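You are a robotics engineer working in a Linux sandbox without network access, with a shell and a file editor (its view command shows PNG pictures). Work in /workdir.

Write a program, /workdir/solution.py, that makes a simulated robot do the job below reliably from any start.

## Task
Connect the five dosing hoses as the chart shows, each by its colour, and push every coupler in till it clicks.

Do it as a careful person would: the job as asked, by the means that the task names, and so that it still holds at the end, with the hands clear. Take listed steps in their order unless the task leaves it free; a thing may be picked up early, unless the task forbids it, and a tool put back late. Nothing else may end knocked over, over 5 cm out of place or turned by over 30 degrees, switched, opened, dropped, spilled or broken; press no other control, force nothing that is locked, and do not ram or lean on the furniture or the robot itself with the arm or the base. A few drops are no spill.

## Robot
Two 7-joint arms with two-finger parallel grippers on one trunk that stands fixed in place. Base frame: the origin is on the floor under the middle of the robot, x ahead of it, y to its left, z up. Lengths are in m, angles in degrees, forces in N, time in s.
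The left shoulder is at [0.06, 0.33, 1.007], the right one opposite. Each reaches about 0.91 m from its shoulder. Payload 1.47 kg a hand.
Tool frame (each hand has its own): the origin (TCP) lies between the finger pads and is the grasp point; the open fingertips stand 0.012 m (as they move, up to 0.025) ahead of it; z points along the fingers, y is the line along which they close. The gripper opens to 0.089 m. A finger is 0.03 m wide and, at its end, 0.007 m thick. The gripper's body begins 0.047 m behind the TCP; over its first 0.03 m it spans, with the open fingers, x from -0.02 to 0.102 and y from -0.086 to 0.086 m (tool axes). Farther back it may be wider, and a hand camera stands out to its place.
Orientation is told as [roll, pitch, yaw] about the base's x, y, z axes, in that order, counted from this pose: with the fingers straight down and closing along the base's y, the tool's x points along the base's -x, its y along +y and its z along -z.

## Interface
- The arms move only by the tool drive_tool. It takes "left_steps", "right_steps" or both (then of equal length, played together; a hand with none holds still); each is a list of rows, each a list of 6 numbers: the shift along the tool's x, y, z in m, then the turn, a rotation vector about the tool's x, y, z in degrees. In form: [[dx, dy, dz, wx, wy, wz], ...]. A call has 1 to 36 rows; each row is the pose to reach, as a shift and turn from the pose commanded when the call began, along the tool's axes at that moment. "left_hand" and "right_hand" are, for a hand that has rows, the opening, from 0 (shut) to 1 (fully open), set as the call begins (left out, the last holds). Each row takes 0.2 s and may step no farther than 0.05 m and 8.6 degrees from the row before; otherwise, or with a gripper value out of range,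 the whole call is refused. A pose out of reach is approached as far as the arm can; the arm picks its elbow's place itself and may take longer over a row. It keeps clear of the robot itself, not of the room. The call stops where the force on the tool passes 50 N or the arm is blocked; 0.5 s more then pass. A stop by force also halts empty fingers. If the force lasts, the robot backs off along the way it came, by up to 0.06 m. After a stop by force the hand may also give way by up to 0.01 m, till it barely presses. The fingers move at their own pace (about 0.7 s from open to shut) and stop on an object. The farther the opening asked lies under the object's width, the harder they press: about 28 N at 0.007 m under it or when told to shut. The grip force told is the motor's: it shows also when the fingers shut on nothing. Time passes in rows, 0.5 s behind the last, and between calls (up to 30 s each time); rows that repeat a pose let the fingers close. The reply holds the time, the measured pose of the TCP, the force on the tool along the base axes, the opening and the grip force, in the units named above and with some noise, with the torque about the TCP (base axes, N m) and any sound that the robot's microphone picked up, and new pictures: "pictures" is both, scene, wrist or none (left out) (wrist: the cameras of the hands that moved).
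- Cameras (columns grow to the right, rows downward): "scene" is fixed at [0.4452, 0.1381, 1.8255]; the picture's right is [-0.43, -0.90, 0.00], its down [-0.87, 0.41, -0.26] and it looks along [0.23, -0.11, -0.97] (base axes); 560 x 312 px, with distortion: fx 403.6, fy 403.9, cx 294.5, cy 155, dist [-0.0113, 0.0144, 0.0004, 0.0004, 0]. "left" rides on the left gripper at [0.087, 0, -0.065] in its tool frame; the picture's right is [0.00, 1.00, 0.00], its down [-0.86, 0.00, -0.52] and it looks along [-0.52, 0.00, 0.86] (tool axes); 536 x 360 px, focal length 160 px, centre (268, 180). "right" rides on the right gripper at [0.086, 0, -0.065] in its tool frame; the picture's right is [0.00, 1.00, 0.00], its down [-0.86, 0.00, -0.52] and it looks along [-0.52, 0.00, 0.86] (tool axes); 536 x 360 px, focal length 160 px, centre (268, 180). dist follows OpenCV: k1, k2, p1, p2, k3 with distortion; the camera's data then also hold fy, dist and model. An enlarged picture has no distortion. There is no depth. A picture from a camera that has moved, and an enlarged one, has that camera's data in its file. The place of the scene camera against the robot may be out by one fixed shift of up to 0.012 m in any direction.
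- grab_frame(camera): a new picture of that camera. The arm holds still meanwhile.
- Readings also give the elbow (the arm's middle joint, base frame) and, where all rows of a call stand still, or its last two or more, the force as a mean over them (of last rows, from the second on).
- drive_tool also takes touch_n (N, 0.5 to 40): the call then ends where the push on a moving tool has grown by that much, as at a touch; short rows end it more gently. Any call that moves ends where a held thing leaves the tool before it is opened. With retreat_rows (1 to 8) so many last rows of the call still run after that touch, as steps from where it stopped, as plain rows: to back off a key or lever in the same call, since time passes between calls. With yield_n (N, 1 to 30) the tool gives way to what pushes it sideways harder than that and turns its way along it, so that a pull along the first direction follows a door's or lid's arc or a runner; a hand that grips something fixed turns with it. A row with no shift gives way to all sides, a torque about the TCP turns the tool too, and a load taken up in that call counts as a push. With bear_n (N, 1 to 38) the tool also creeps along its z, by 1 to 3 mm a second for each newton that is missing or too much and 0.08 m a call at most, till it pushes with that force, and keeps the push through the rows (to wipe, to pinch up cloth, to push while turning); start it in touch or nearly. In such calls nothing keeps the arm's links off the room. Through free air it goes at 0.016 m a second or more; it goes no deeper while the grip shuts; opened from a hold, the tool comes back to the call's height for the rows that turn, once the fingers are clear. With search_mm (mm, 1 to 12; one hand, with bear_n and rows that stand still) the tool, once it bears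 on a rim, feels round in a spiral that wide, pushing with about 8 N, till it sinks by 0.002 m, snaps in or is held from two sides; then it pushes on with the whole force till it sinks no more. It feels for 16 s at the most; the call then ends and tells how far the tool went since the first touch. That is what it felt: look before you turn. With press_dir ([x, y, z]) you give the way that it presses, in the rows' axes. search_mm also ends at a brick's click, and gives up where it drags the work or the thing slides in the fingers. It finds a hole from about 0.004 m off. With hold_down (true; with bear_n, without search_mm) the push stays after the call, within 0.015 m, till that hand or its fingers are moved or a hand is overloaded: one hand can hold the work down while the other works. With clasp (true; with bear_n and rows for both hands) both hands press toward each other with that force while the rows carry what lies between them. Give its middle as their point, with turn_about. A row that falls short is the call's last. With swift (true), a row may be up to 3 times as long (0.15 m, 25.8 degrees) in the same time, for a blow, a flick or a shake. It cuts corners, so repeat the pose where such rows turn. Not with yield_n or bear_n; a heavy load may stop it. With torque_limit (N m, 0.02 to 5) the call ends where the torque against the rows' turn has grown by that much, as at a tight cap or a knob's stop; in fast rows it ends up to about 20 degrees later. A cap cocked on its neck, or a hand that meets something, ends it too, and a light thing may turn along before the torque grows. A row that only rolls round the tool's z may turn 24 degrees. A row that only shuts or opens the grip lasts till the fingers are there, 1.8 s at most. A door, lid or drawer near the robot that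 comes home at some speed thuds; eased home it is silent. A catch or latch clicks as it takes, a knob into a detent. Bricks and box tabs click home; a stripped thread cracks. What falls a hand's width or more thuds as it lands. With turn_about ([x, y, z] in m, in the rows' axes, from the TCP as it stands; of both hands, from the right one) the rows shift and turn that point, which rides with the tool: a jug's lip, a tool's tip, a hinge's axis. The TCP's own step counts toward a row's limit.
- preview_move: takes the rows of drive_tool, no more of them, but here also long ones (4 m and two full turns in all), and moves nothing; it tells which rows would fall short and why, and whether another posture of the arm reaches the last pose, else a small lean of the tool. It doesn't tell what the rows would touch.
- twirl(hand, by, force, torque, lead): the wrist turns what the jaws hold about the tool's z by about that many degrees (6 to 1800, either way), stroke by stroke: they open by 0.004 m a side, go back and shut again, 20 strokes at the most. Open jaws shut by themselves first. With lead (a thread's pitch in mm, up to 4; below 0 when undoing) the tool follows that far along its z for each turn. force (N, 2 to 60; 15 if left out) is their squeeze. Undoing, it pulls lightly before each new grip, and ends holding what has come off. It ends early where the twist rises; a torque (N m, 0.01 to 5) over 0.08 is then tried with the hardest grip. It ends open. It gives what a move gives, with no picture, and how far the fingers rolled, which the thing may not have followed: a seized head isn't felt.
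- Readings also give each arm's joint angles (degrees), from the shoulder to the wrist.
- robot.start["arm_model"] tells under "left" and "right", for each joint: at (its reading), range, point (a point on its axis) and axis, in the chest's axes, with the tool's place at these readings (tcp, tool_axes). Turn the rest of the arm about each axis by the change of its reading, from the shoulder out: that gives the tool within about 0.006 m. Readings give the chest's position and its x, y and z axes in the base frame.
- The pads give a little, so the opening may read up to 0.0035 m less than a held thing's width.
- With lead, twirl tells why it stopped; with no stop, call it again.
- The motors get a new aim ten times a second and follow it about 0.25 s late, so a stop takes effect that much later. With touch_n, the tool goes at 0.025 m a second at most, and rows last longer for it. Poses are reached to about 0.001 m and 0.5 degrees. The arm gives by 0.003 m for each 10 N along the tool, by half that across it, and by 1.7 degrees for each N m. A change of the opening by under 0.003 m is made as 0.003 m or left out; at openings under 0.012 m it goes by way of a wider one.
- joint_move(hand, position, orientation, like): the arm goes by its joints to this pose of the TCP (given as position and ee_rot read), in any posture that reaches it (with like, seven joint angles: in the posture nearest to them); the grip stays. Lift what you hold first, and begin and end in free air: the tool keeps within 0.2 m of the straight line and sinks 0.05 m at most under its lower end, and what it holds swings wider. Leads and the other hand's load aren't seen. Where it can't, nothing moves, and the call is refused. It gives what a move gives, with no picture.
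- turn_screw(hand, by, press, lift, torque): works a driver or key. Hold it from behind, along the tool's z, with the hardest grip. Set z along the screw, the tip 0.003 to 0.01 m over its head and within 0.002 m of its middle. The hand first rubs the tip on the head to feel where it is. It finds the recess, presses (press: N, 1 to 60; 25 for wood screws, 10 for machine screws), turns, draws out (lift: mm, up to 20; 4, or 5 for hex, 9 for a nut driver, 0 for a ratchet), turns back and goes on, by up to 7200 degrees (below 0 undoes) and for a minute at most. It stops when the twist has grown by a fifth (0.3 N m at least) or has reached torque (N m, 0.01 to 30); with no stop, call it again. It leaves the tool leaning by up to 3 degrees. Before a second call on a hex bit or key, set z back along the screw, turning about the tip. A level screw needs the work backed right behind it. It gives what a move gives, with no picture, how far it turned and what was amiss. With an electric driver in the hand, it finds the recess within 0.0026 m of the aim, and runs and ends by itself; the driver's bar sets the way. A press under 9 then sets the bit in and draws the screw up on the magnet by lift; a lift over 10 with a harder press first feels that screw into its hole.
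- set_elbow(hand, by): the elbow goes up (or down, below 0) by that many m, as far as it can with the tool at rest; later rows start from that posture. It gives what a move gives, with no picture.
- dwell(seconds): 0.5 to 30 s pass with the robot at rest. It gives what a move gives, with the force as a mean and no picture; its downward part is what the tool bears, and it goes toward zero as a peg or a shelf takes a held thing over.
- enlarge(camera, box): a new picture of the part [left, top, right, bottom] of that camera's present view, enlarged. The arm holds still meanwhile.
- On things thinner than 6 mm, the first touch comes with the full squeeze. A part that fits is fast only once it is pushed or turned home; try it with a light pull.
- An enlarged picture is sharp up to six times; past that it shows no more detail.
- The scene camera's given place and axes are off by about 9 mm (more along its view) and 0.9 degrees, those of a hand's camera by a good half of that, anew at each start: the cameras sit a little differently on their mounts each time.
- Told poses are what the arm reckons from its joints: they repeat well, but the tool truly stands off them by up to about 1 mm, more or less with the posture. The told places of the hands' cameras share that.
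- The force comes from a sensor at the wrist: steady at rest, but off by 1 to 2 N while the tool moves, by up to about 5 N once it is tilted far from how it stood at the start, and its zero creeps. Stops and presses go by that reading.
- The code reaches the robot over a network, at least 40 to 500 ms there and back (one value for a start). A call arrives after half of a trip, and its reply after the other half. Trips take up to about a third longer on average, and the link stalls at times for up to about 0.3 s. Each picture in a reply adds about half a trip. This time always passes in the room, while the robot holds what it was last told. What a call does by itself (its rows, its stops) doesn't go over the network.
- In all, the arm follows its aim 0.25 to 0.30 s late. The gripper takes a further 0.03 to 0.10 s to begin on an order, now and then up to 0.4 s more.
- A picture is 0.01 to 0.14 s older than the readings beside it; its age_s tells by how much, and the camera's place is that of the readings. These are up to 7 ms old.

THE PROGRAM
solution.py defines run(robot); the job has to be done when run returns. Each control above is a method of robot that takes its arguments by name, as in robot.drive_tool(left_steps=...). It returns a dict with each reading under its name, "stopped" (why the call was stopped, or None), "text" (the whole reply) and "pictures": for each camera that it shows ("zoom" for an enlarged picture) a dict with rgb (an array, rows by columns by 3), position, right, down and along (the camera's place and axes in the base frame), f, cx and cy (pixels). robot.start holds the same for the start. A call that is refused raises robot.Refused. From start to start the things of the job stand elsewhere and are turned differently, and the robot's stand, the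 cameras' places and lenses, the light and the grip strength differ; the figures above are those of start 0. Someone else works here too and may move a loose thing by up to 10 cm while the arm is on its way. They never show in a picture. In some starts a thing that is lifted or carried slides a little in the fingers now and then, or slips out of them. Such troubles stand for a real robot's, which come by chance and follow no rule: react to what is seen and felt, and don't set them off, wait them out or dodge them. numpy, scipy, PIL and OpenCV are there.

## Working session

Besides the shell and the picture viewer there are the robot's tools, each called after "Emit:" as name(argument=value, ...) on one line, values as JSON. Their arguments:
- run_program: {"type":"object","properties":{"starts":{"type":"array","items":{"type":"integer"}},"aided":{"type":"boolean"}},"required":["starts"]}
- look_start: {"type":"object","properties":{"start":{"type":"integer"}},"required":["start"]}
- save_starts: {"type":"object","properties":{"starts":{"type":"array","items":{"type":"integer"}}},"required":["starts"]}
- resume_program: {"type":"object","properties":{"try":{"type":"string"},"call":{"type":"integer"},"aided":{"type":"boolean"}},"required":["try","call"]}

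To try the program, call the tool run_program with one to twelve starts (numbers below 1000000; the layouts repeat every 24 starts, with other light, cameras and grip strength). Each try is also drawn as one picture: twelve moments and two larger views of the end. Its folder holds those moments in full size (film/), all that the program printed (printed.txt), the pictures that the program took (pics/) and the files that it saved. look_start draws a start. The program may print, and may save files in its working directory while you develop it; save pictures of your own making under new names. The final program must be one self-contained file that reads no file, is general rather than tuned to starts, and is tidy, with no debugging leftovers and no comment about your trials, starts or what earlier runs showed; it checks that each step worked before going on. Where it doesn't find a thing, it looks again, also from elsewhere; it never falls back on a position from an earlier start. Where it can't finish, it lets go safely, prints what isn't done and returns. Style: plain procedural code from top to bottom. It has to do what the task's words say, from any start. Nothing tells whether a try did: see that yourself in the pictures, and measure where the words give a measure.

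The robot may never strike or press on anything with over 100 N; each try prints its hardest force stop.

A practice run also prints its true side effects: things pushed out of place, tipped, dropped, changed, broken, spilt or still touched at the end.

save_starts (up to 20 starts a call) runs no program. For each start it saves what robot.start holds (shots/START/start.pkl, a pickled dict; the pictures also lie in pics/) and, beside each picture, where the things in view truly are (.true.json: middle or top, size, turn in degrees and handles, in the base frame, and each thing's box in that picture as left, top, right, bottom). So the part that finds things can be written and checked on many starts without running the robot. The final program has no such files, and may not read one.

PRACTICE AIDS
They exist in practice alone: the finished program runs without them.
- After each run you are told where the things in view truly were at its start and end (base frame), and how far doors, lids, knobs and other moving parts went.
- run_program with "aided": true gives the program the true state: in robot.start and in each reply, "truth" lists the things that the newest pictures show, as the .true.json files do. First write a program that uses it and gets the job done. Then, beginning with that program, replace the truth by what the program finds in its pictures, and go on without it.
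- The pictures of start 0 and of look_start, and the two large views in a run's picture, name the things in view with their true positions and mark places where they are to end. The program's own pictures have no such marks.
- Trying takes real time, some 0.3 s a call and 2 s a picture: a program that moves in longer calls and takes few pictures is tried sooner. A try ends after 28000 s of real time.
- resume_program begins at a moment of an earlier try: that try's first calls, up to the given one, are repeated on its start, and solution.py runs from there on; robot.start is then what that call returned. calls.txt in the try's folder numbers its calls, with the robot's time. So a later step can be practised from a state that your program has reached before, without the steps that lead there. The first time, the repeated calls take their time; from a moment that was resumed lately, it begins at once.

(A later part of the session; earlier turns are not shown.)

View /workdir/v/sc0.png

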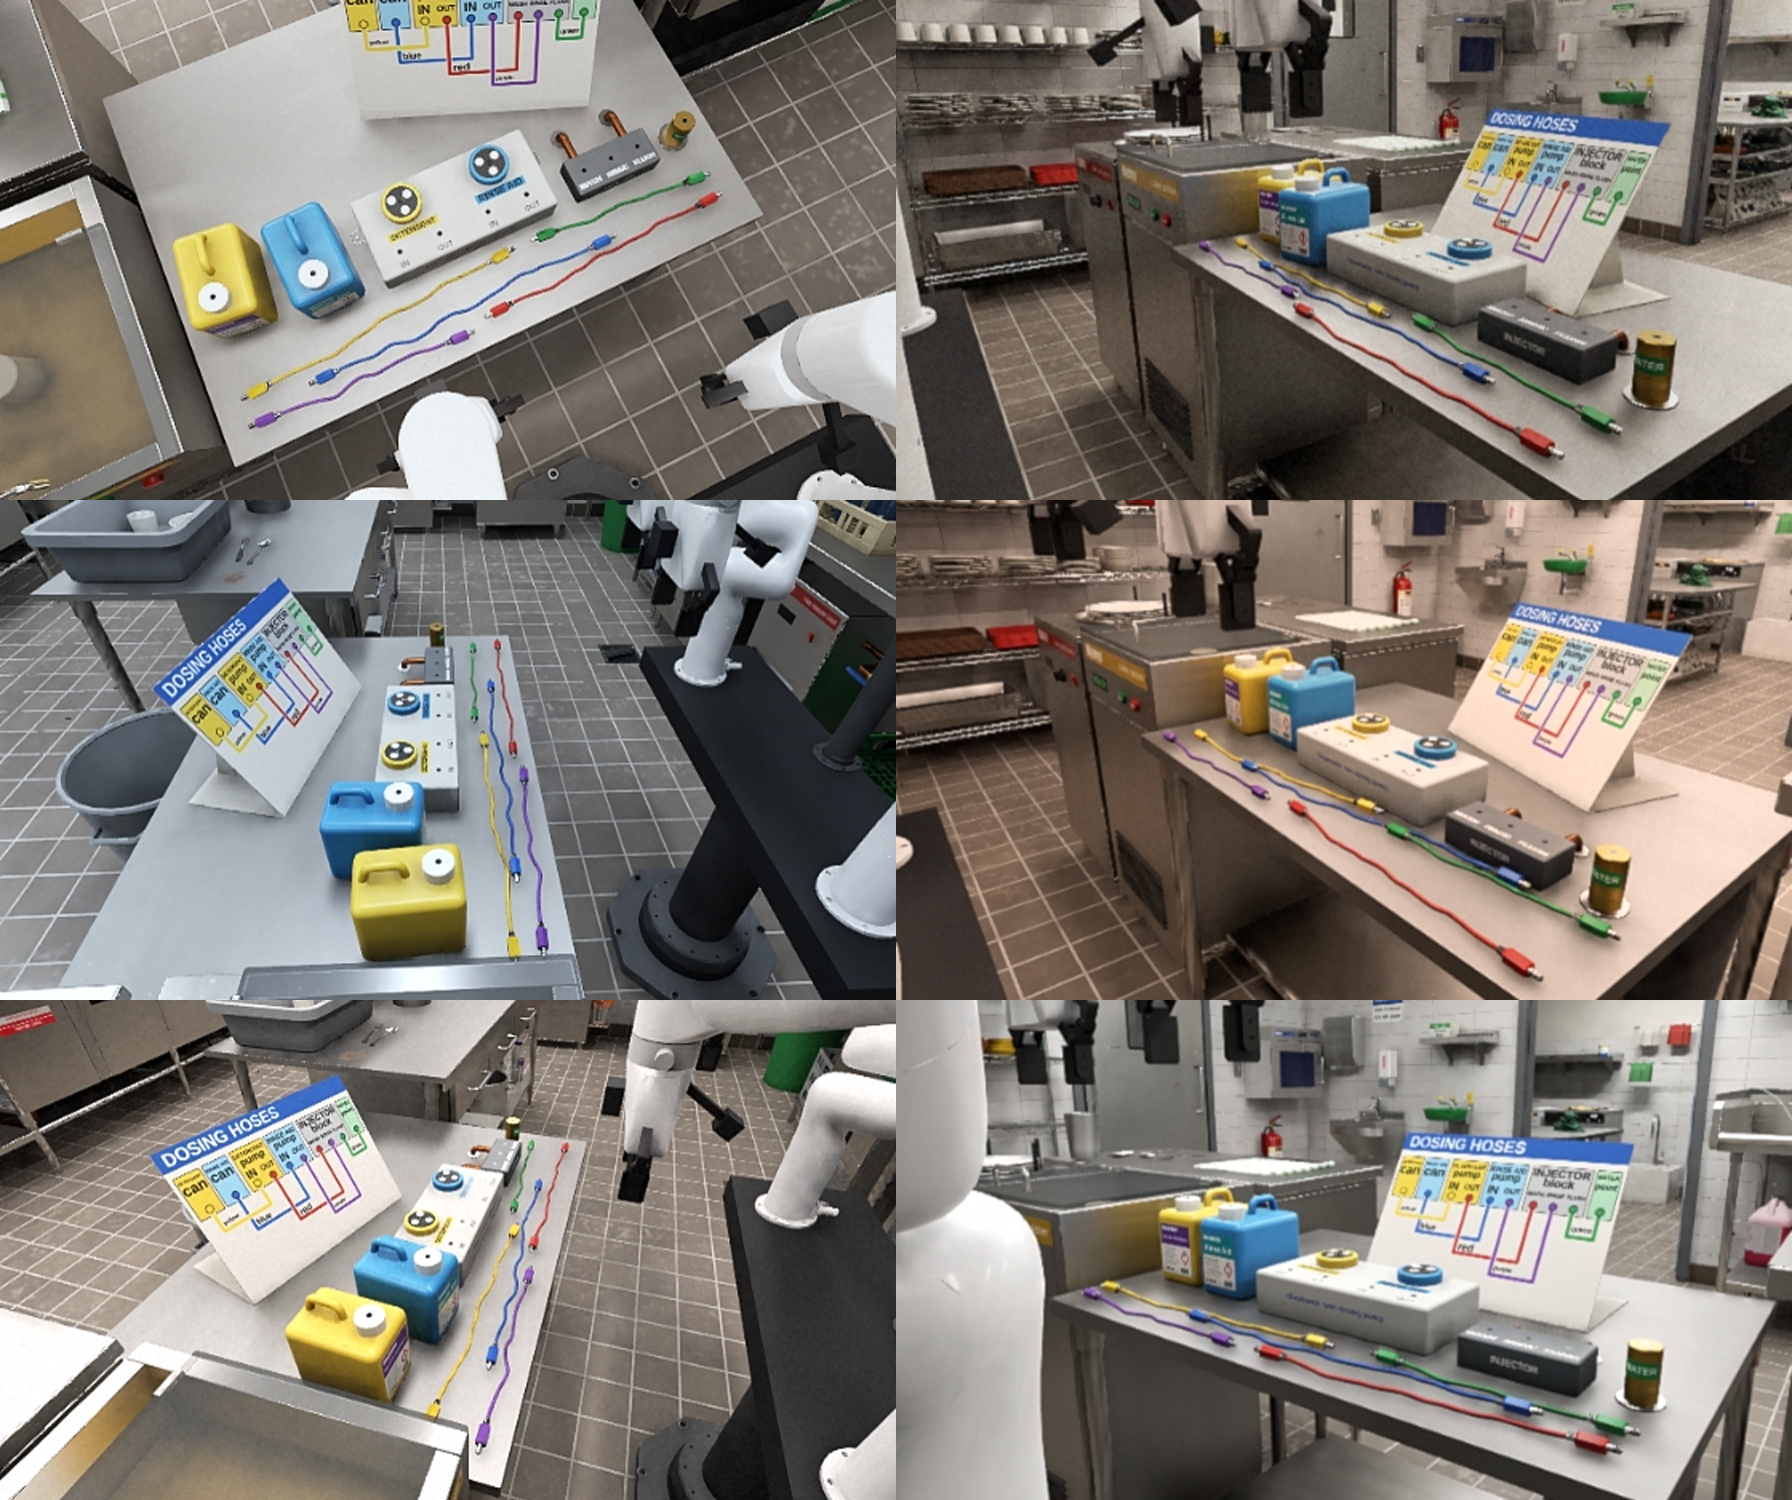

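View /workdir/v/sc1.png

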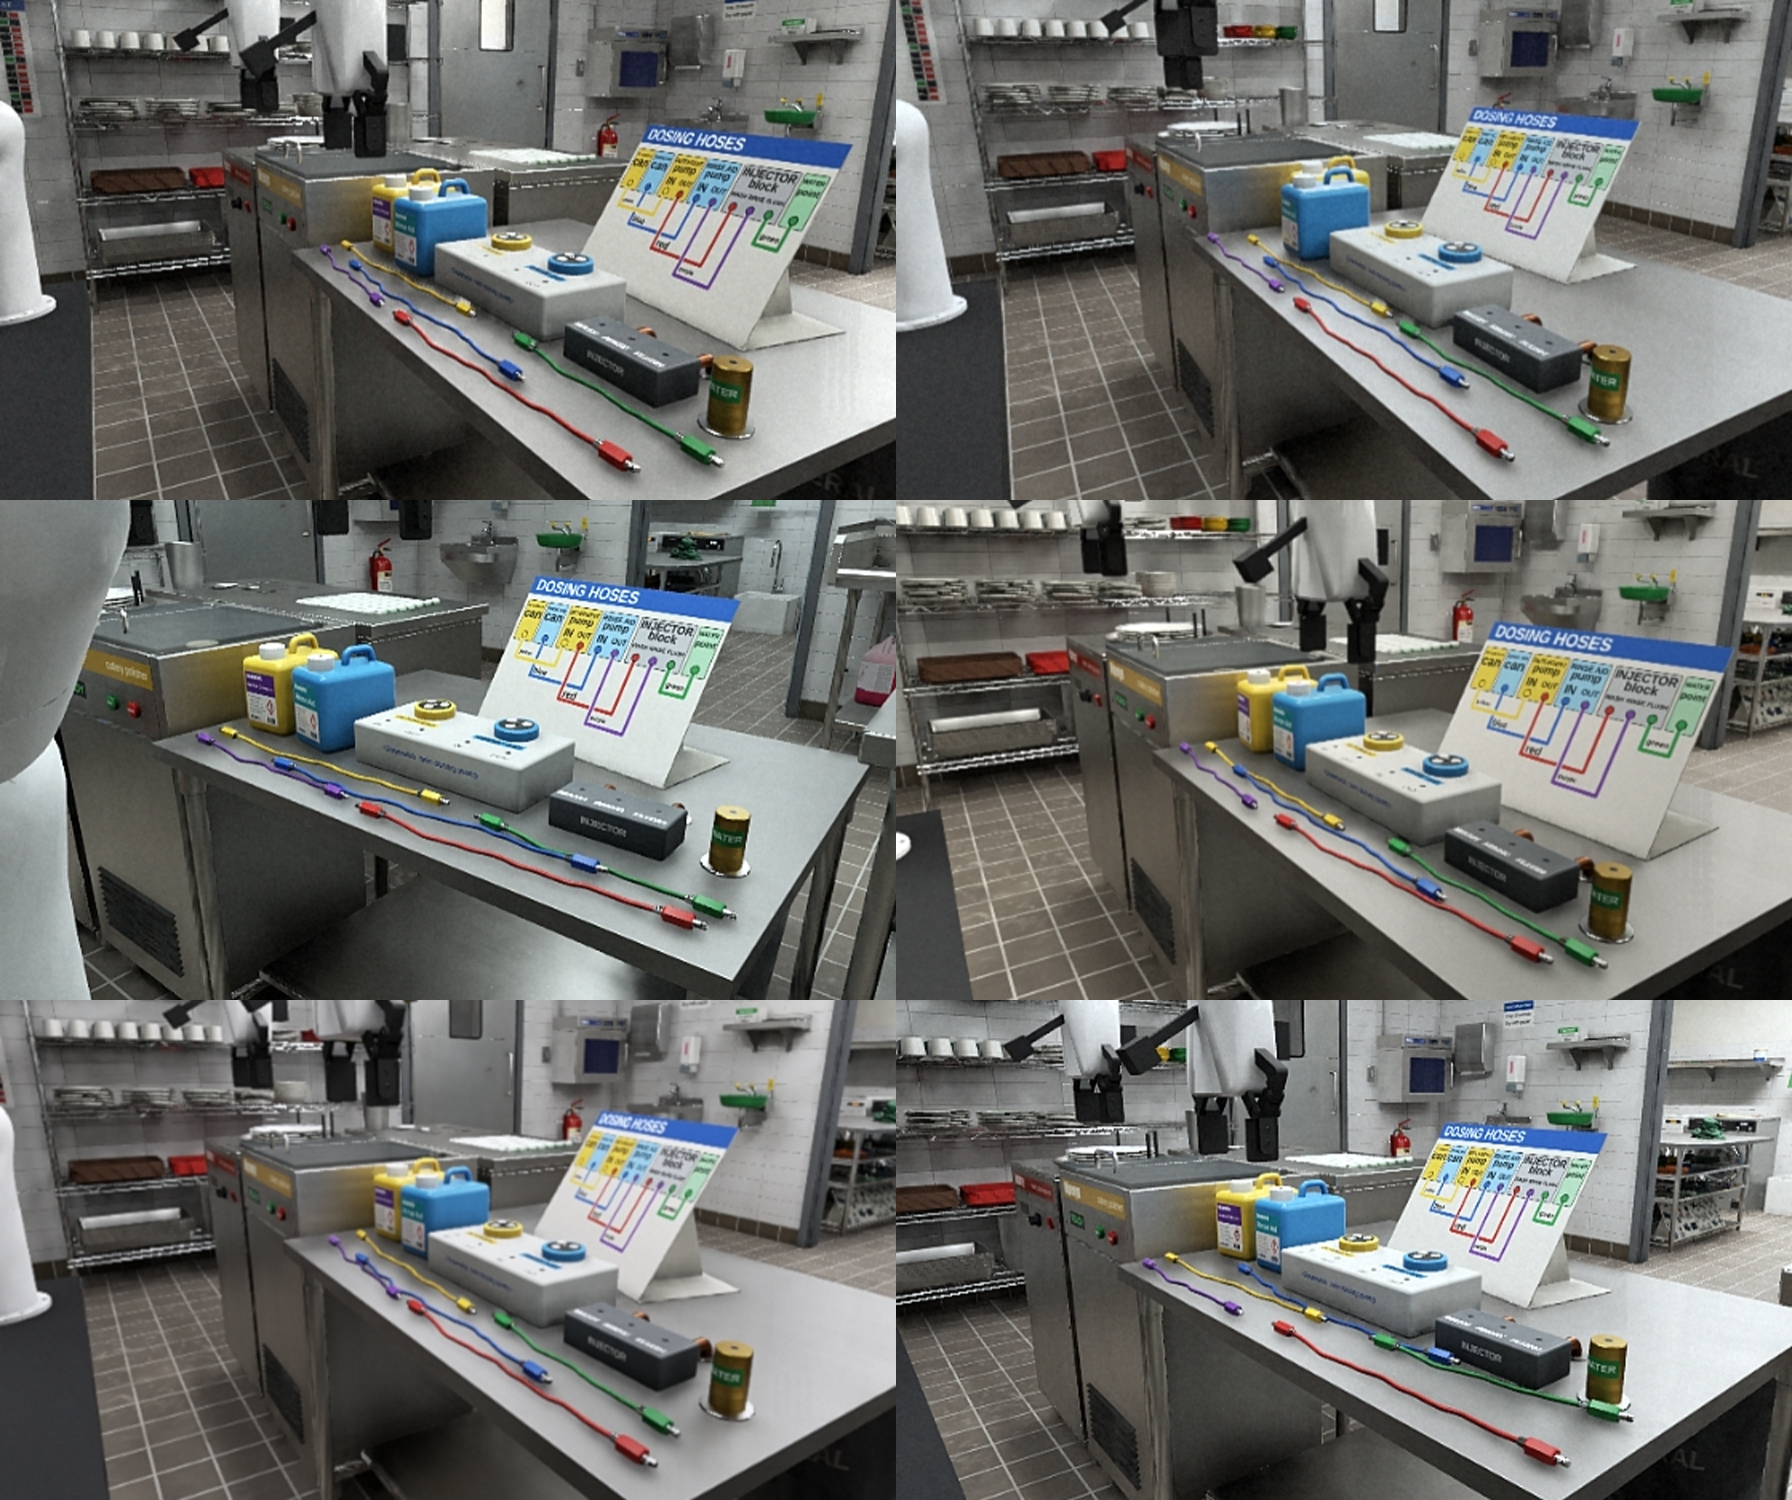

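View /workdir/v/sc2.png

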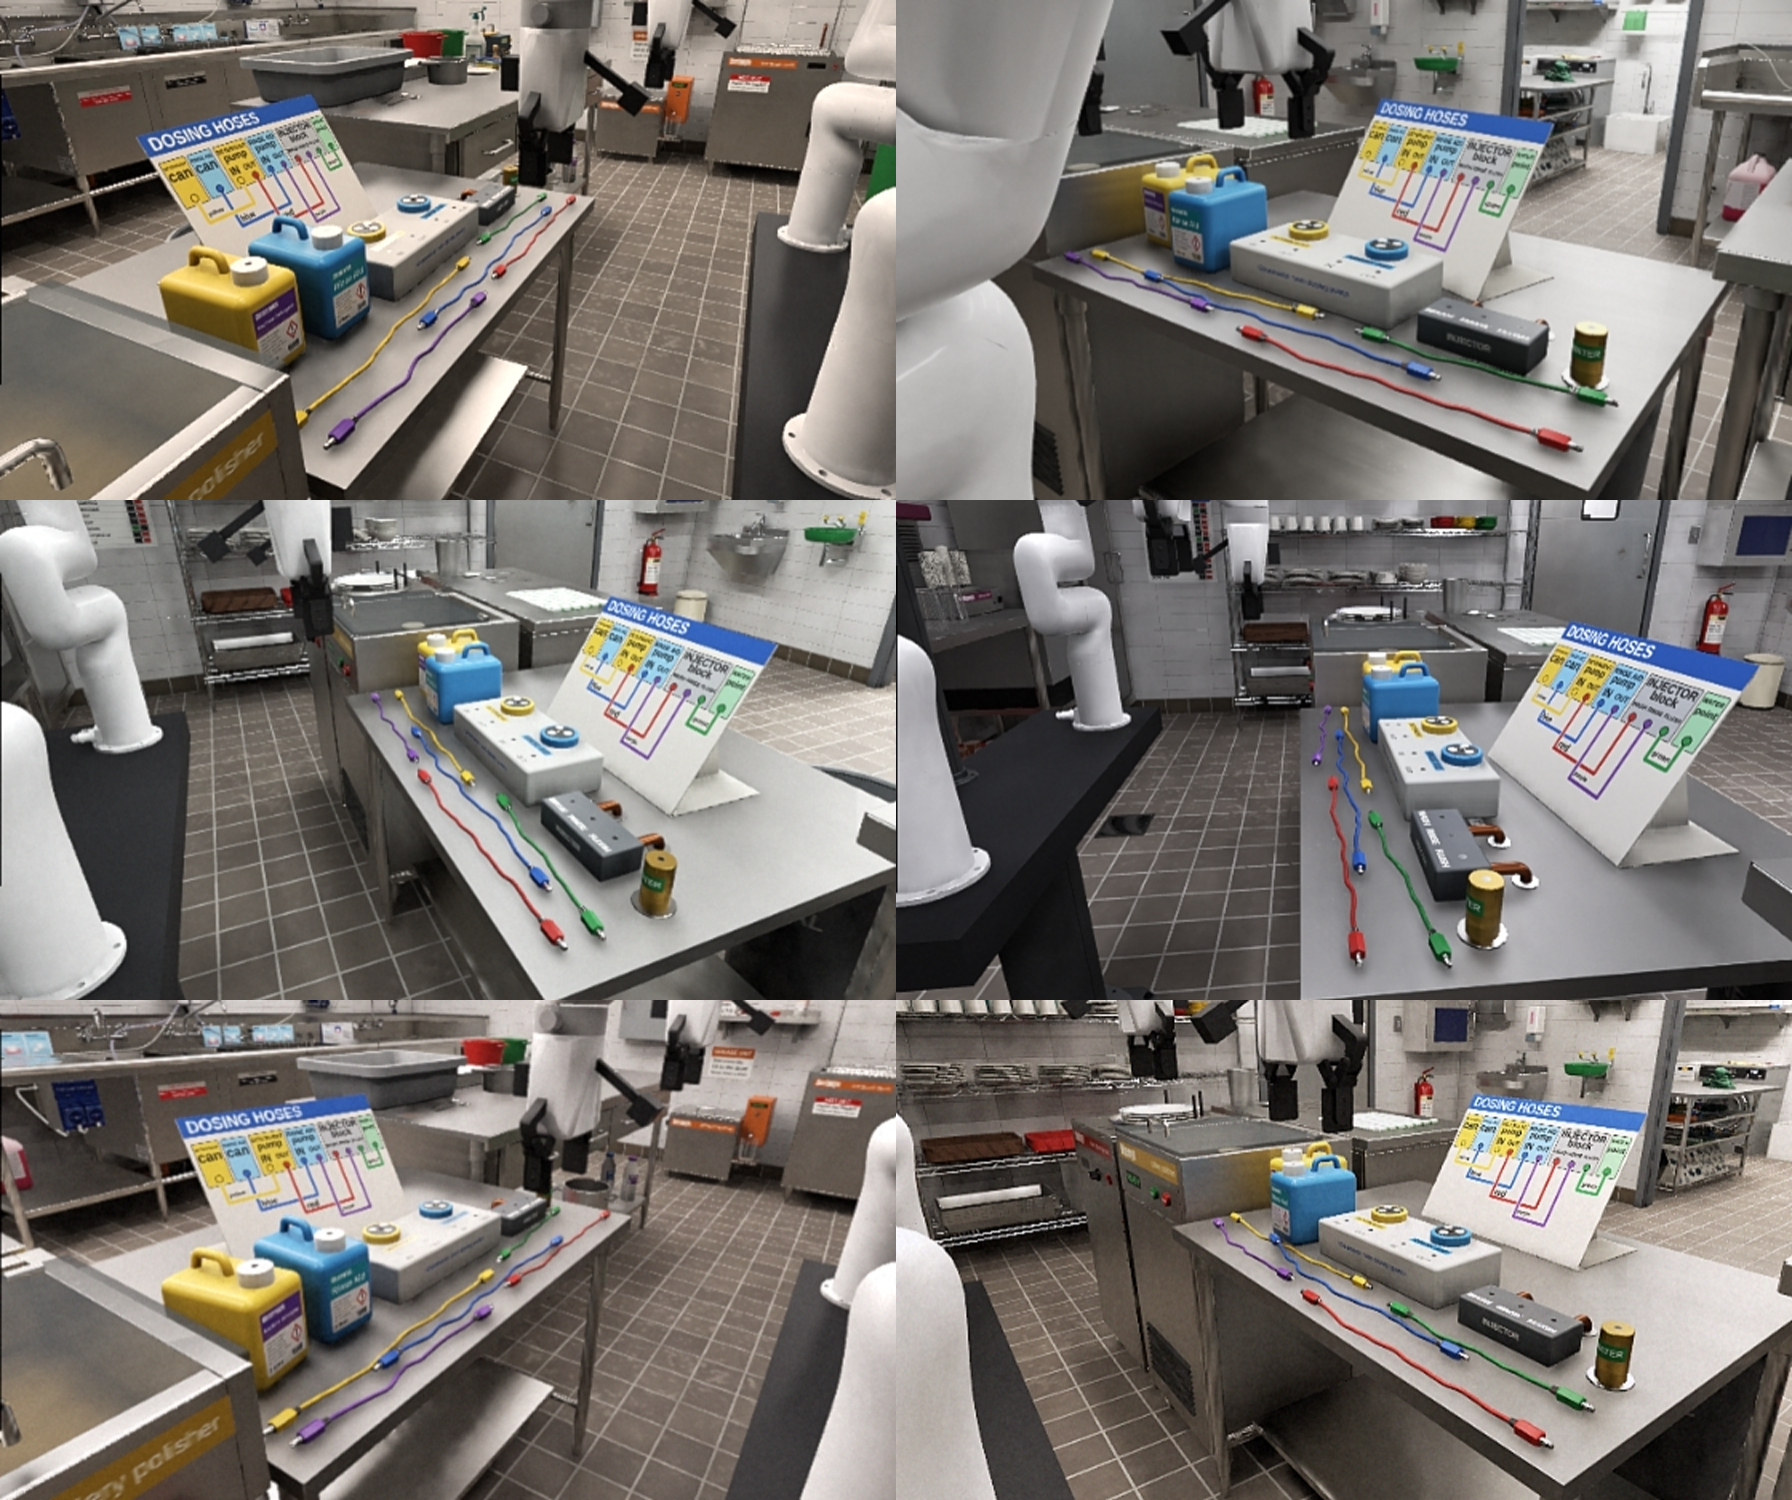

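View /workdir/v/sc3.png

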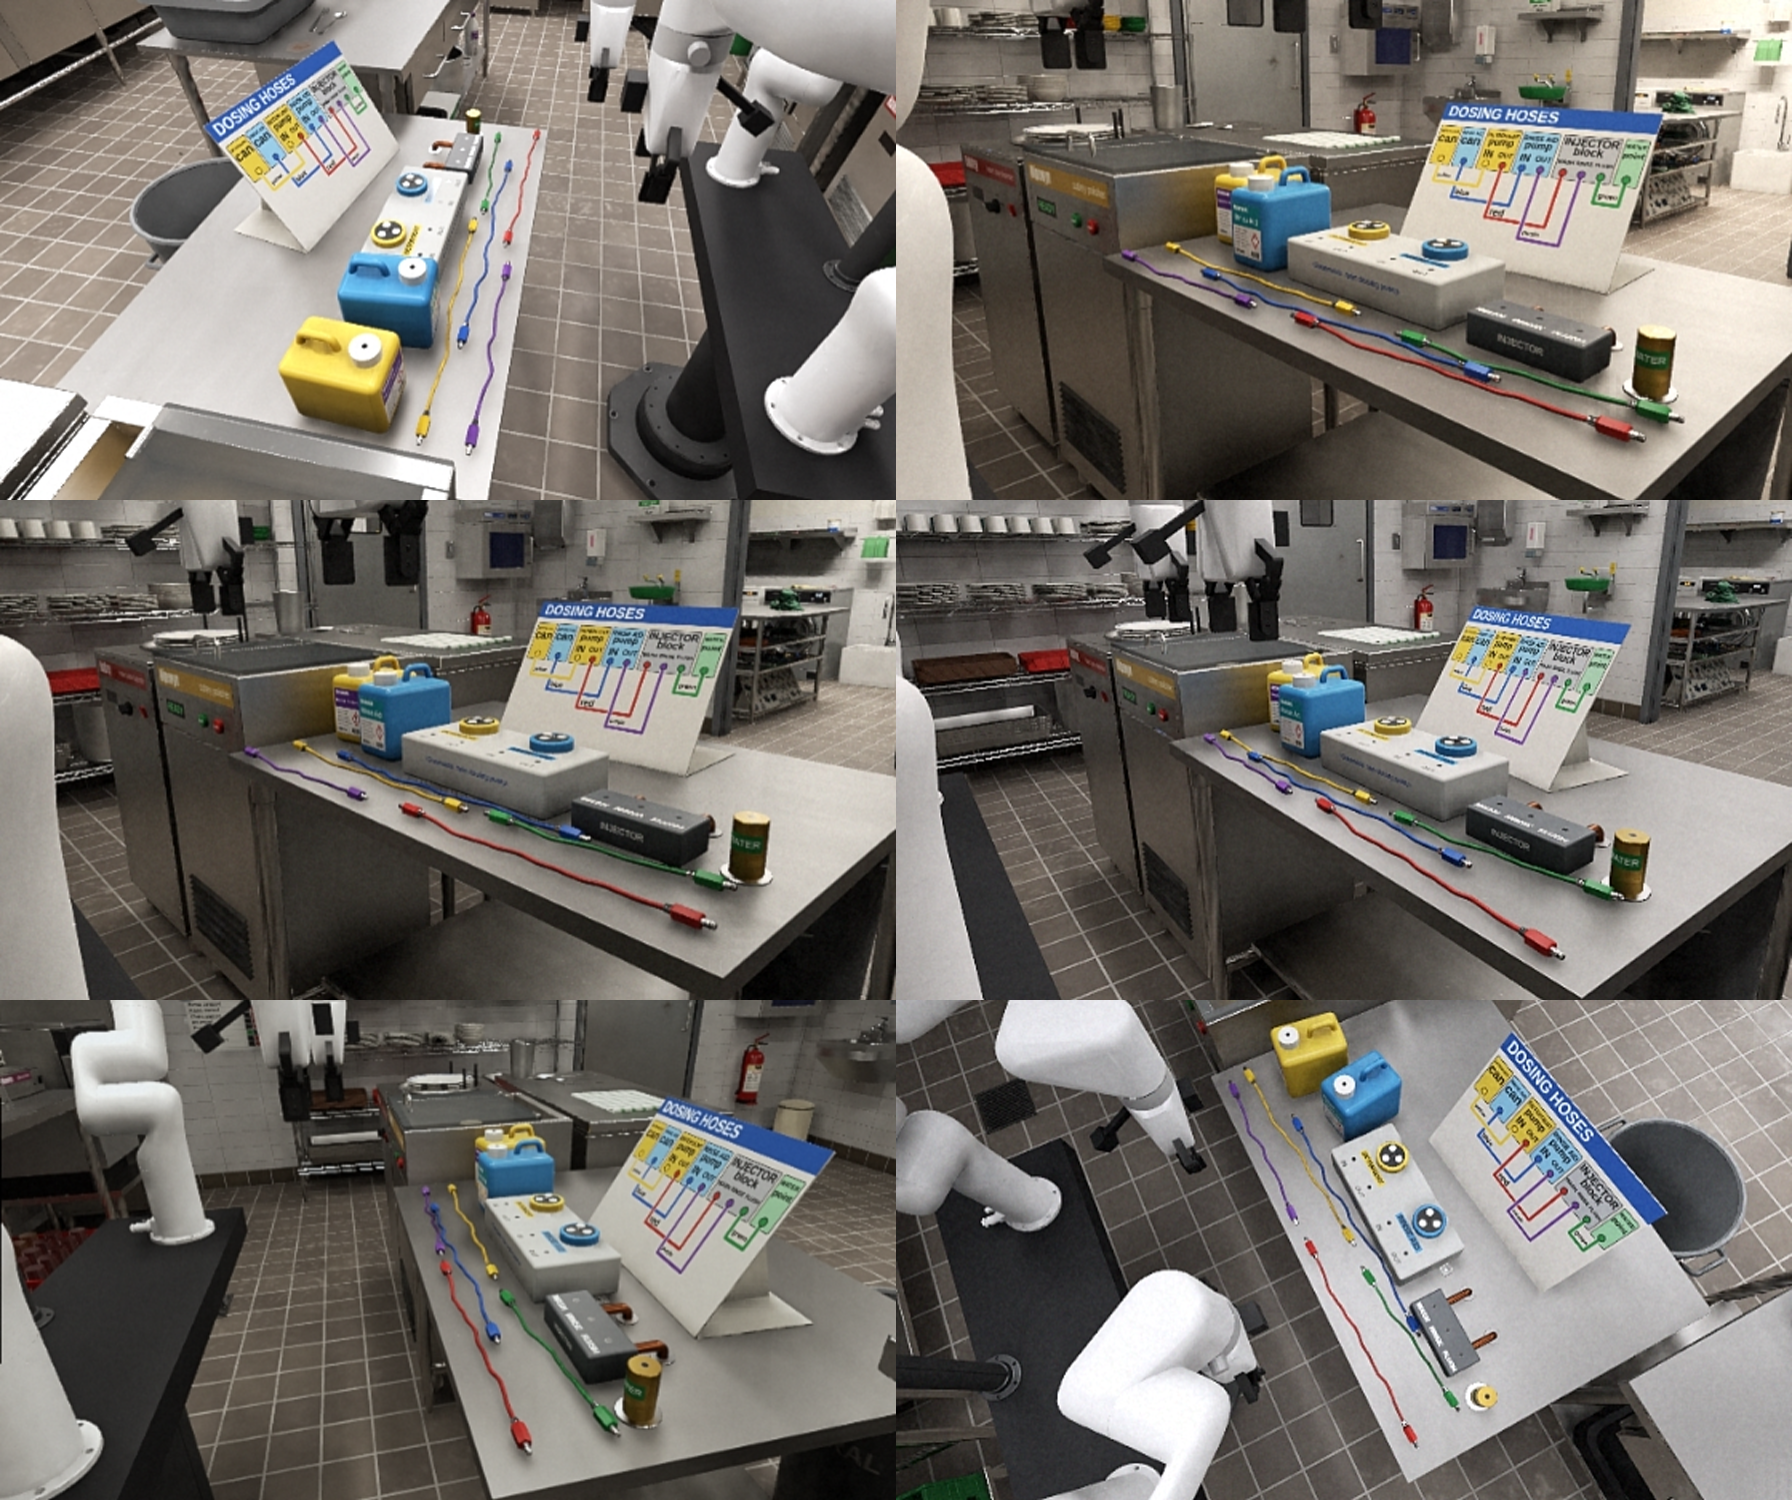

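```bash
cd /workdir; python3 -c "
import json,pickle,numpy as np
for i in range(24):
    T={}
    for c in ['scene','left','right']:
        for t in json.load(open(f'shots/{i}/pics/000_{c}.true.json'))['things']:
            T[(t['name'],tuple(t['centre']))]=t
    s=pickle.load(open(f'shots/{i}/start.pkl','rb'))
    print(i, s['left_position'],s['right_position'],s['left_ee_rot'],s['right_ee_rot'],s['chest position'],[ (c,p['f'],p['rgb'].shape[:2]) for c,p in s['pictures'].items()])
    print('   ',' '.join(k[0][0]+str(k[1][:2]).replace(' ','') for k in sorted(T) if 'coupler' in k[0]), [(k,T[k]['yaw']) for k in T if 'coupler' not in k[0] and 'hose' not in k[0]])
"
```

```text
0 [0.4346, 0.1606, 1.0413] [0.3562, -0.1634, 1.1227] [0.0, -0.1, 0.0] [-0.1, 0.0, 0.0] [-0.0, -0.0001, 1.0071] [('scene', 403.6, (312, 560)), ('right', 159.8, (360, 536)), ('left', 159.8, (360, 536))]
    b(0.601,0.324) b(0.609,-0.202) g(0.641,-0.411) g(0.662,-0.116) p(0.565,0.092) p(0.578,0.438) r(0.578,0.015) r(0.596,-0.411) y(0.627,0.433) y(0.662,-0.031) [(('rinse aid jerrycan', (0.769, 0.259, 0.823)), -88.0)]
1 [0.44, 0.1421, 1.0227] [0.4226, -0.1888, 1.0514] [0.0, 0.0, 0.0] [0.0, -0.1, -0.1] [0.0, 0.0001, 1.0069] [('scene', 401.1, (312, 560)), ('right', 159.8, (360, 536)), ('left', 159.8, (360, 536))]
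    b(0.612,-0.276) b(0.615,0.25) g(0.635,-0.419) g(0.661,-0.124) p(0.578,0.097) p(0.578,0.443) r(0.555,0.016) r(0.556,-0.41) y(0.64,-0.05) y(0.645,0.416) [(('rinse aid jerrycan', (0.743, 0.254, 0.823)), -79.0)]
2 [0.3812, 0.0883, 1.1215] [0.3627, -0.1477, 1.1192] [0.0, 0.0, 0.0] [0.0, 0.0, 0.0] [0.0, 0.0002, 1.0071] [('scene', 317.8, (312, 560)), ('right', 159.8, (360, 536)), ('left', 159.8, (360, 536))]
    b(0.601,-0.277) b(0.602,0.249) g(0.634,-0.46) g(0.647,-0.165) p(0.56,0.031) p(0.577,0.376) r(0.567,-0.473) r(0.572,-0.047) y(0.62,0.389) y(0.632,-0.077) []
3 [0.3307, 0.2107, 1.1231] [0.3862, -0.0656, 1.0768] [0.0, 0.0, 0.1] [0.0, 0.0, 0.0] [-0.0001, 0.0, 1.007] [('scene', 377.2, (312, 560)), ('right', 159.8, (360, 536)), ('left', 159.8, (360, 536))]
    b(0.61,0.301) b(0.68,-0.219) g(0.653,-0.042) g(0.675,-0.337) p(0.563,0.535) p(0.568,0.189) r(0.562,-0.32) r(0.584,0.106) y(0.615,0.505) y(0.671,0.043) []
4 [0.4386, 0.1482, 1.0582] [0.3467, -0.1828, 1.1161] [0.0, 0.0, 0.0] [-0.1, -0.1, -0.1] [-0.0001, -0.0, 1.0069] [('scene', 309.8, (312, 560)), ('right', 159.8, (360, 536)), ('left', 159.8, (360, 536))]
    b(0.595,0.26) b(0.618,-0.266) g(0.655,-0.162) g(0.675,-0.457) p(0.572,0.399) p(0.576,0.053) r(0.584,-0.471) r(0.586,-0.045) y(0.634,-0.075) y(0.653,0.39) [(('rinse aid jerrycan', (0.757, 0.209, 0.823)), -97.0)]
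5 [0.3795, 0.0971, 1.1064] [0.3357, -0.2019, 1.1231] [0.0, 0.0, 0.0] [0.0, 0.0, 0.0] [-0.0002, 0.0, 1.007] [('scene', 429.6, (312, 560)), ('right', 159.8, (360, 536)), ('left', 159.8, (360, 536))]
    b(0.607,0.16) b(0.62,-0.366) g(0.638,-0.463) g(0.647,-0.167) p(0.561,0.052) p(0.573,0.398) r(0.566,-0.034) r(0.59,-0.459) y(0.617,0.406) y(0.634,-0.06) []
6 [0.4199, 0.1963, 1.0482] [0.4393, -0.1451, 1.0163] [0.0, 0.0, 0.1] [0.0, 0.0, 0.0] [-0.0, -0.0, 1.007] [('scene', 405.6, (312, 560)), ('right', 159.8, (360, 536)), ('left', 159.8, (360, 536))]
    b(0.599,0.312) b(0.6,-0.214) g(0.658,-0.443) g(0.664,-0.147) p(0.559,0.103) p(0.584,0.448) r(0.561,0.012) r(0.584,-0.413) y(0.635,0.463) y(0.658,-0.003) [(('rinse aid jerrycan', (0.743, 0.246, 0.823)), -84.0)]
7 [0.4575, 0.237, 1.0744] [0.3719, -0.1247, 1.1189] [0.0, 0.0, 0.0] [0.0, -0.1, -0.1] [-0.0001, -0.0, 1.0071] [('scene', 393.2, (312, 560)), ('right', 159.8, (360, 536)), ('left', 159.8, (360, 536))]
    b(0.604,0.292) b(0.624,-0.233) g(0.656,-0.093) g(0.671,-0.389) p(0.56,0.507) p(0.564,0.161) r(0.566,0.065) r(0.575,-0.361) y(0.628,0.449) y(0.658,-0.016) [(('rinse aid jerrycan', (0.734, 0.32, 0.823)), -91.0)]
8 [0.3784, 0.1005, 1.1018] [0.406, -0.2807, 1.1223] [0.0, 0.0, 0.0] [0.0, 0.0, -0.1] [0.0001, 0.0001, 1.007] [('scene', 429.6, (312, 560)), ('right', 159.8, (360, 536)), ('left', 159.8, (360, 536))]
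    b(0.599,0.133) b(0.62,-0.392) g(0.621,-0.537) g(0.639,-0.241) p(0.577,-0.013) p(0.589,0.332) r(0.566,-0.094) r(0.582,-0.519) y(0.635,0.331) y(0.649,-0.135) []
9 [0.3887, 0.251, 1.1029] [0.5385, -0.0838, 1.0262] [0.0, -0.1, 0.0] [0.0, 0.0, 0.0] [-0.0001, -0.0, 1.0069] [('scene', 418.5, (312, 560)), ('right', 159.8, (360, 536)), ('left', 159.8, (360, 536))]
    b(0.614,0.37) b(0.62,-0.156) g(0.659,-0.042) g(0.663,-0.338) p(0.565,0.219) p(0.583,0.564) r(0.574,0.119) r(0.624,-0.304) y(0.629,0.542) y(0.631,0.076) []
10 [0.4192, 0.1975, 1.0703] [0.4216, -0.1915, 1.0662] [0.0, 0.1, 0.1] [0.0, -0.1, 0.0] [0.0001, 0.0001, 1.0069] [('scene', 385.7, (312, 560)), ('right', 159.8, (360, 536)), ('left', 159.8, (360, 536))]
    b(0.599,-0.253) b(0.608,0.273) g(0.636,-0.403) g(0.657,-0.108) p(0.578,0.075) p(0.61,0.419) r(0.578,-0.423) r(0.578,0.003) y(0.642,-0.035) y(0.676,0.43) [(('rinse aid jerrycan', (0.778, 0.253, 0.823)), -85.0)]
11 [0.42, 0.1956, 1.0396] [0.4308, -0.1706, 1.0166] [0.0, 0.0, 0.1] [0.0, 0.0, -0.1] [-0.0, 0.0001, 1.007] [('scene', 410.2, (312, 560)), ('right', 159.8, (360, 536)), ('left', 159.8, (360, 536))]
    b(0.67,-0.229) b(0.691,0.295) g(0.648,-0.146) g(0.695,-0.439) p(0.563,0.102) p(0.57,0.448) r(0.574,-0.018) r(0.58,-0.444) y(0.623,0.463) y(0.639,-0.002) []
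12 [0.43, 0.3157, 1.0234] [0.3755, -0.1089, 1.0737] [0.0, 0.0, -0.1] [0.0, 0.1, 0.0] [0.0001, 0.0001, 1.0071] [('scene', 347.7, (312, 560)), ('right', 159.8, (360, 536)), ('left', 159.8, (360, 536))]
    b(0.601,-0.226) b(0.611,0.3) g(0.643,-0.312) g(0.663,-0.016) p(0.569,0.206) p(0.58,0.552) r(0.572,-0.323) r(0.577,0.103) y(0.638,0.566) y(0.651,0.1) [(('rinse aid jerrycan', (0.78, 0.359, 0.823)), -91.0)]
13 [0.4892, 0.2504, 1.0152] [0.4671, -0.1484, 1.0554] [0.0, 0.0, 0.0] [-0.4, -0.2, 0.1] [-0.0, -0.0, 1.007] [('scene', 422.2, (312, 560)), ('right', 159.8, (360, 536)), ('left', 159.8, (360, 536))]
    b(0.613,-0.253) b(0.613,0.273) g(0.658,-0.146) g(0.683,-0.441) p(0.582,0.115) p(0.583,0.461) r(0.561,-0.014) r(0.576,-0.439) y(0.621,0.436) y(0.66,-0.029) [(('rinse aid jerrycan', (0.754, 0.261, 0.823)), -89.0)]
14 [0.4517, 0.1016, 1.0354] [0.3909, -0.2475, 1.0832] [0.0, 0.0, 0.0] [0.0, 0.0, 0.0] [0.0001, -0.0, 1.0069] [('scene', 347.1, (312, 560)), ('right', 159.8, (360, 536)), ('left', 159.8, (360, 536))]
    b(0.618,-0.421) b(0.619,0.105) g(0.634,-0.52) g(0.662,-0.225) p(0.578,-0.003) p(0.593,0.343) r(0.571,-0.088) r(0.582,-0.514) y(0.639,-0.129) y(0.652,0.337) [(('rinse aid jerrycan', (0.756, 0.169, 0.823)), -91.0)]
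15 [0.4551, 0.0842, 1.0265] [0.388, -0.2513, 1.1202] [0.0, 0.0, -0.1] [0.0, 0.0, 0.0] [0.0, 0.0001, 1.007] [('scene', 349.2, (312, 560)), ('right', 159.8, (360, 536)), ('left', 159.8, (360, 536))]
    b(0.608,-0.366) b(0.617,0.16) g(0.645,-0.249) g(0.676,-0.543) p(0.563,0.013) p(0.601,0.357) r(0.588,-0.105) r(0.59,-0.531) y(0.642,0.341) y(0.646,-0.125) [(('rinse aid jerrycan', (0.75, 0.157, 0.823)), -85.0)]
16 [0.4187, 0.1978, 1.0244] [0.3743, -0.1154, 1.1036] [-0.2, 0.0, -0.1] [0.0, 0.0, -0.1] [0.0001, 0.0002, 1.0069] [('scene', 354.4, (312, 560)), ('right', 159.8, (360, 536)), ('left', 159.8, (360, 536))]
    b(0.599,-0.225) b(0.599,0.301) g(0.651,-0.096) g(0.684,-0.39) p(0.563,0.113) p(0.577,0.459) r(0.578,-0.437) r(0.581,-0.011) y(0.617,0.466) y(0.629,0.0) [(('rinse aid jerrycan', (0.767, 0.275, 0.823)), -90.0)]
17 [0.4119, 0.2104, 1.0877] [0.4266, -0.1789, 1.0626] [0.0, 0.0, -0.1] [0.0, -0.1, 0.1] [0.0002, 0.0001, 1.007] [('scene', 373.7, (312, 560)), ('right', 159.8, (360, 536)), ('left', 159.8, (360, 536))]
    b(0.617,-0.208) b(0.649,0.314) g(0.643,-0.073) g(0.646,-0.369) p(0.578,0.152) p(0.612,0.495) r(0.559,-0.379) r(0.562,0.047) y(0.659,0.043) y(0.66,0.509) [(('rinse aid jerrycan', (0.744, 0.316, 0.823)), -94.0)]
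18 [0.3863, 0.2551, 1.1046] [0.4445, -0.1291, 1.0316] [0.0, -0.1, 0.1] [0.0, 0.0, 0.0] [0.0, -0.0001, 1.0069] [('scene', 308.1, (312, 560)), ('right', 159.8, (360, 536)), ('left', 159.8, (360, 536))]
    b(0.613,-0.231) b(0.619,0.295) g(0.644,-0.063) g(0.66,-0.358) p(0.567,0.126) p(0.568,0.472) r(0.559,-0.394) r(0.578,0.032) y(0.644,0.473) y(0.658,0.007) []
19 [0.3671, 0.1364, 1.0842] [0.4381, -0.2259, 1.1184] [0.1, 0.0, 0.0] [0.0, 0.1, -0.1] [-0.0, -0.0002, 1.0069] [('scene', 429.6, (312, 560)), ('right', 159.8, (360, 536)), ('left', 159.8, (360, 536))]
    b(0.602,0.257) b(0.623,-0.268) g(0.641,-0.151) g(0.676,-0.444) p(0.556,0.454) p(0.567,0.108) r(0.584,-0.008) r(0.616,-0.433) y(0.639,0.449) y(0.652,-0.017) []
20 [0.4273, 0.1777, 1.0318] [0.3918, -0.2459, 1.0762] [0.0, 0.0, 0.0] [0.0, -0.1, 0.0] [-0.0, -0.0001, 1.0069] [('scene', 415.6, (312, 560)), ('right', 159.8, (360, 536)), ('left', 159.8, (360, 536))]
    b(0.667,0.26) b(0.671,-0.266) g(0.647,-0.157) g(0.676,-0.452) p(0.556,0.409) p(0.562,0.063) r(0.579,-0.049) r(0.589,-0.475) y(0.635,-0.08) y(0.645,0.386) [(('rinse aid jerrycan', (0.782, 0.224, 0.823)), -91.0)]
21 [0.4489, 0.1133, 1.0342] [0.4141, -0.2069, 1.0441] [0.1, 0.1, 0.0] [0.0, -0.1, -0.1] [-0.0001, -0.0, 1.0072] [('scene', 381.6, (312, 560)), ('right', 159.8, (360, 536)), ('left', 159.8, (360, 536))]
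    b(0.614,0.181) b(0.619,-0.345) g(0.65,-0.212) g(0.693,-0.505) p(0.575,0.005) p(0.597,0.35) r(0.558,-0.525) r(0.586,-0.1) y(0.635,0.35) y(0.652,-0.115) [(('rinse aid jerrycan', (0.761, 0.163, 0.823)), -87.0)]
22 [0.4163, 0.2022, 1.0385] [0.3735, -0.1179, 1.0717] [0.1, -0.1, -0.2] [0.0, 0.1, 0.0] [0.0002, -0.0001, 1.007] [('scene', 339.6, (312, 560)), ('right', 159.8, (360, 536)), ('left', 159.8, (360, 536))]
    b(0.605,-0.219) b(0.607,0.307) g(0.652,-0.129) g(0.684,-0.424) p(0.58,0.084) p(0.605,0.429) r(0.576,0.002) r(0.582,-0.424) y(0.652,-0.037) y(0.672,0.428) [(('rinse aid jerrycan', (0.783, 0.252, 0.823)), -90.0)]
23 [0.4471, 0.1175, 1.0486] [0.4052, -0.2233, 1.0678] [0.1, 0.1, 0.0] [0.0, 0.0, 0.0] [-0.0, -0.0001, 1.0071] [('scene', 314.6, (312, 560)), ('right', 159.8, (360, 536)), ('left', 159.8, (360, 536))]
    b(0.662,0.244) b(0.68,-0.282) g(0.645,-0.151) g(0.677,-0.445) p(0.56,0.048) p(0.567,0.394) r(0.564,-0.039) r(0.575,-0.465) y(0.615,0.413) y(0.648,-0.052) [(('rinse aid jerrycan', (0.807, 0.201, 0.823)), -81.0)]
```

```bash
cd /workdir; mkdir -p dev; cat > dev/base.py <<'EOF'
import numpy as np, cv2, pickle
from scipy.spatial.transform import Rotation as Rot
R0 = np.diag([-1.0, 1.0, -1.0])
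def unit(v):
    v=np.asarray(v,float); return v/np.linalg.norm(v)
def pose(r,h):
    return np.array(r[h+'_position'],float), Rot.from_euler('xyz',r[h+'_ee_rot'],degrees=True).as_matrix()@R0
def rpy(R): return Rot.from_matrix(R@R0).as_euler('xyz',degrees=True)
def frm(r,p,y): return Rot.from_euler('xyz',[r,p,y],degrees=True).as_matrix()@R0
def axes(z,x):
    z=unit(z); x=unit(np.asarray(x,float)-np.dot(x,z)*z); return np.column_stack([x,np.cross(z,x),z])
S={}
def note(r):
    S['r']=r
    s={k:r[k] for k in r if k not in('text','pictures','truth','arm_model')}
    return r
def go(robot,h,p,R,step=0.04,turn=8,**kw):
    p0,Ra=pose(S['r'],h); p=np.array(p,float)
    d=Ra.T@(p-p0); w=Rot.from_matrix(Ra.T@R).as_rotvec(degrees=True)
    n=int(max(1,np.ceil(np.linalg.norm(d)/step),np.ceil(np.linalg.norm(w)/turn)))
    if n>35:
        go(robot,h,(p+p0)/2,Ra@Rot.from_rotvec(w/2,degrees=True).as_matrix(),step,turn,**kw)
        return go(robot,h,p,R,step,turn,**kw)
    rows=[list(np.r_[d,w]*(i+1)/n) for i in range(n)]
    if 'touch_n' not in kw: rows.append(rows[-1])
    if 'grip' in kw: kw[h+'_hand']=kw.pop('grip')
    r=note(robot.drive_tool(**{h+'_steps':rows},**kw))
    q,Rq=pose(r,h)
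    print(h,'go',np.round(p,4),'got',q,'ang',round(np.degrees(Rot.from_matrix(Rq.T@R).magnitude()),1),r['stopped'],'F',r[h+'_ft_force'],'gap',r[h+'_finger_gap'],r[h+'_joint angles'],'t',r['clock'])
    return r
def proj(pic,P):
    d=np.asarray(P,float)-pic['position']; z=d@pic['along']
    return np.stack([pic['cx']+pic['f']*(d@pic['right'])/z,pic['cy']+pic['f']*(d@pic['down'])/z],-1)
def zoom(robot,cam,pic,P,k):
    u,v=proj(pic,P); H,W=pic['rgb'].shape[:2]; w,hh=W/k,H/k
    l=np.clip(u-w/2,0,W-w); t=np.clip(v-hh/2,0,H-hh)
    r=robot.enlarge(camera=cam,box=[int(l),int(t),int(l+w),int(t+hh)])
    z=r['pictures']['zoom']; print('zoom',{a:(b if a!='rgb' else b.shape) for a,b in z.items()})
    return z
EOF
cat > dev/e1.py <<'EOF'
def run(robot):
    note(robot.start)
    print(robot.start.get('truth'))
    r=go(robot,'left',[0.68,0.33,1.02],frm(0,-10,0),pictures='wrist')
    print(r['text']); print(r.get('truth'))
    pic=r['pictures']['left']
    zoom(robot,'left',pic,[0.627,0.433,0.748],6)
    zoom(robot,'left',pic,[0.72,0.33,0.9],2)
    r=go(robot,'left',[0.66,0.40,0.83],frm(0,0,0),pictures='wrist') if 0 else None
    r=go(robot,'left',[0.60,0.42,0.80],frm(0,0,0),pictures='wrist')
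    pic=r['pictures']['left']
    zoom(robot,'left',pic,[0.578,0.438,0.748],4)
    r=go(robot,'left',[0.58,0.33,0.95],frm(0,0,0))
    r=go(robot,'left',[0.68,0.12,0.95],frm(0,0,0),pictures='both')
    pic=r['pictures']['left']
    zoom(robot,'left',pic,[0.72,0.03,0.81],2)
    r=go(robot,'right',[0.68,-0.3,0.92],frm(0,0,0),pictures='both')
    pic=r['pictures']['right']
    zoom(robot,'right',pic,[0.73,-0.3,0.79],2)
    r=go(robot,'left',[0.5,0.25,1.0],frm(0,0,0))
    r=go(robot,'right',[0.68,-0.15,0.95],frm(0,-45,0),pictures='both')
    pic=r['pictures']['right']
    zoom(robot,'right',pic,[0.95,-0.1,0.95],2)
    r=robot.grab_frame(camera='scene'); print(r.keys(), r['text'])
EOF
cat dev/base.py dev/e1.py > solution.py
```

```text
(no output)
```

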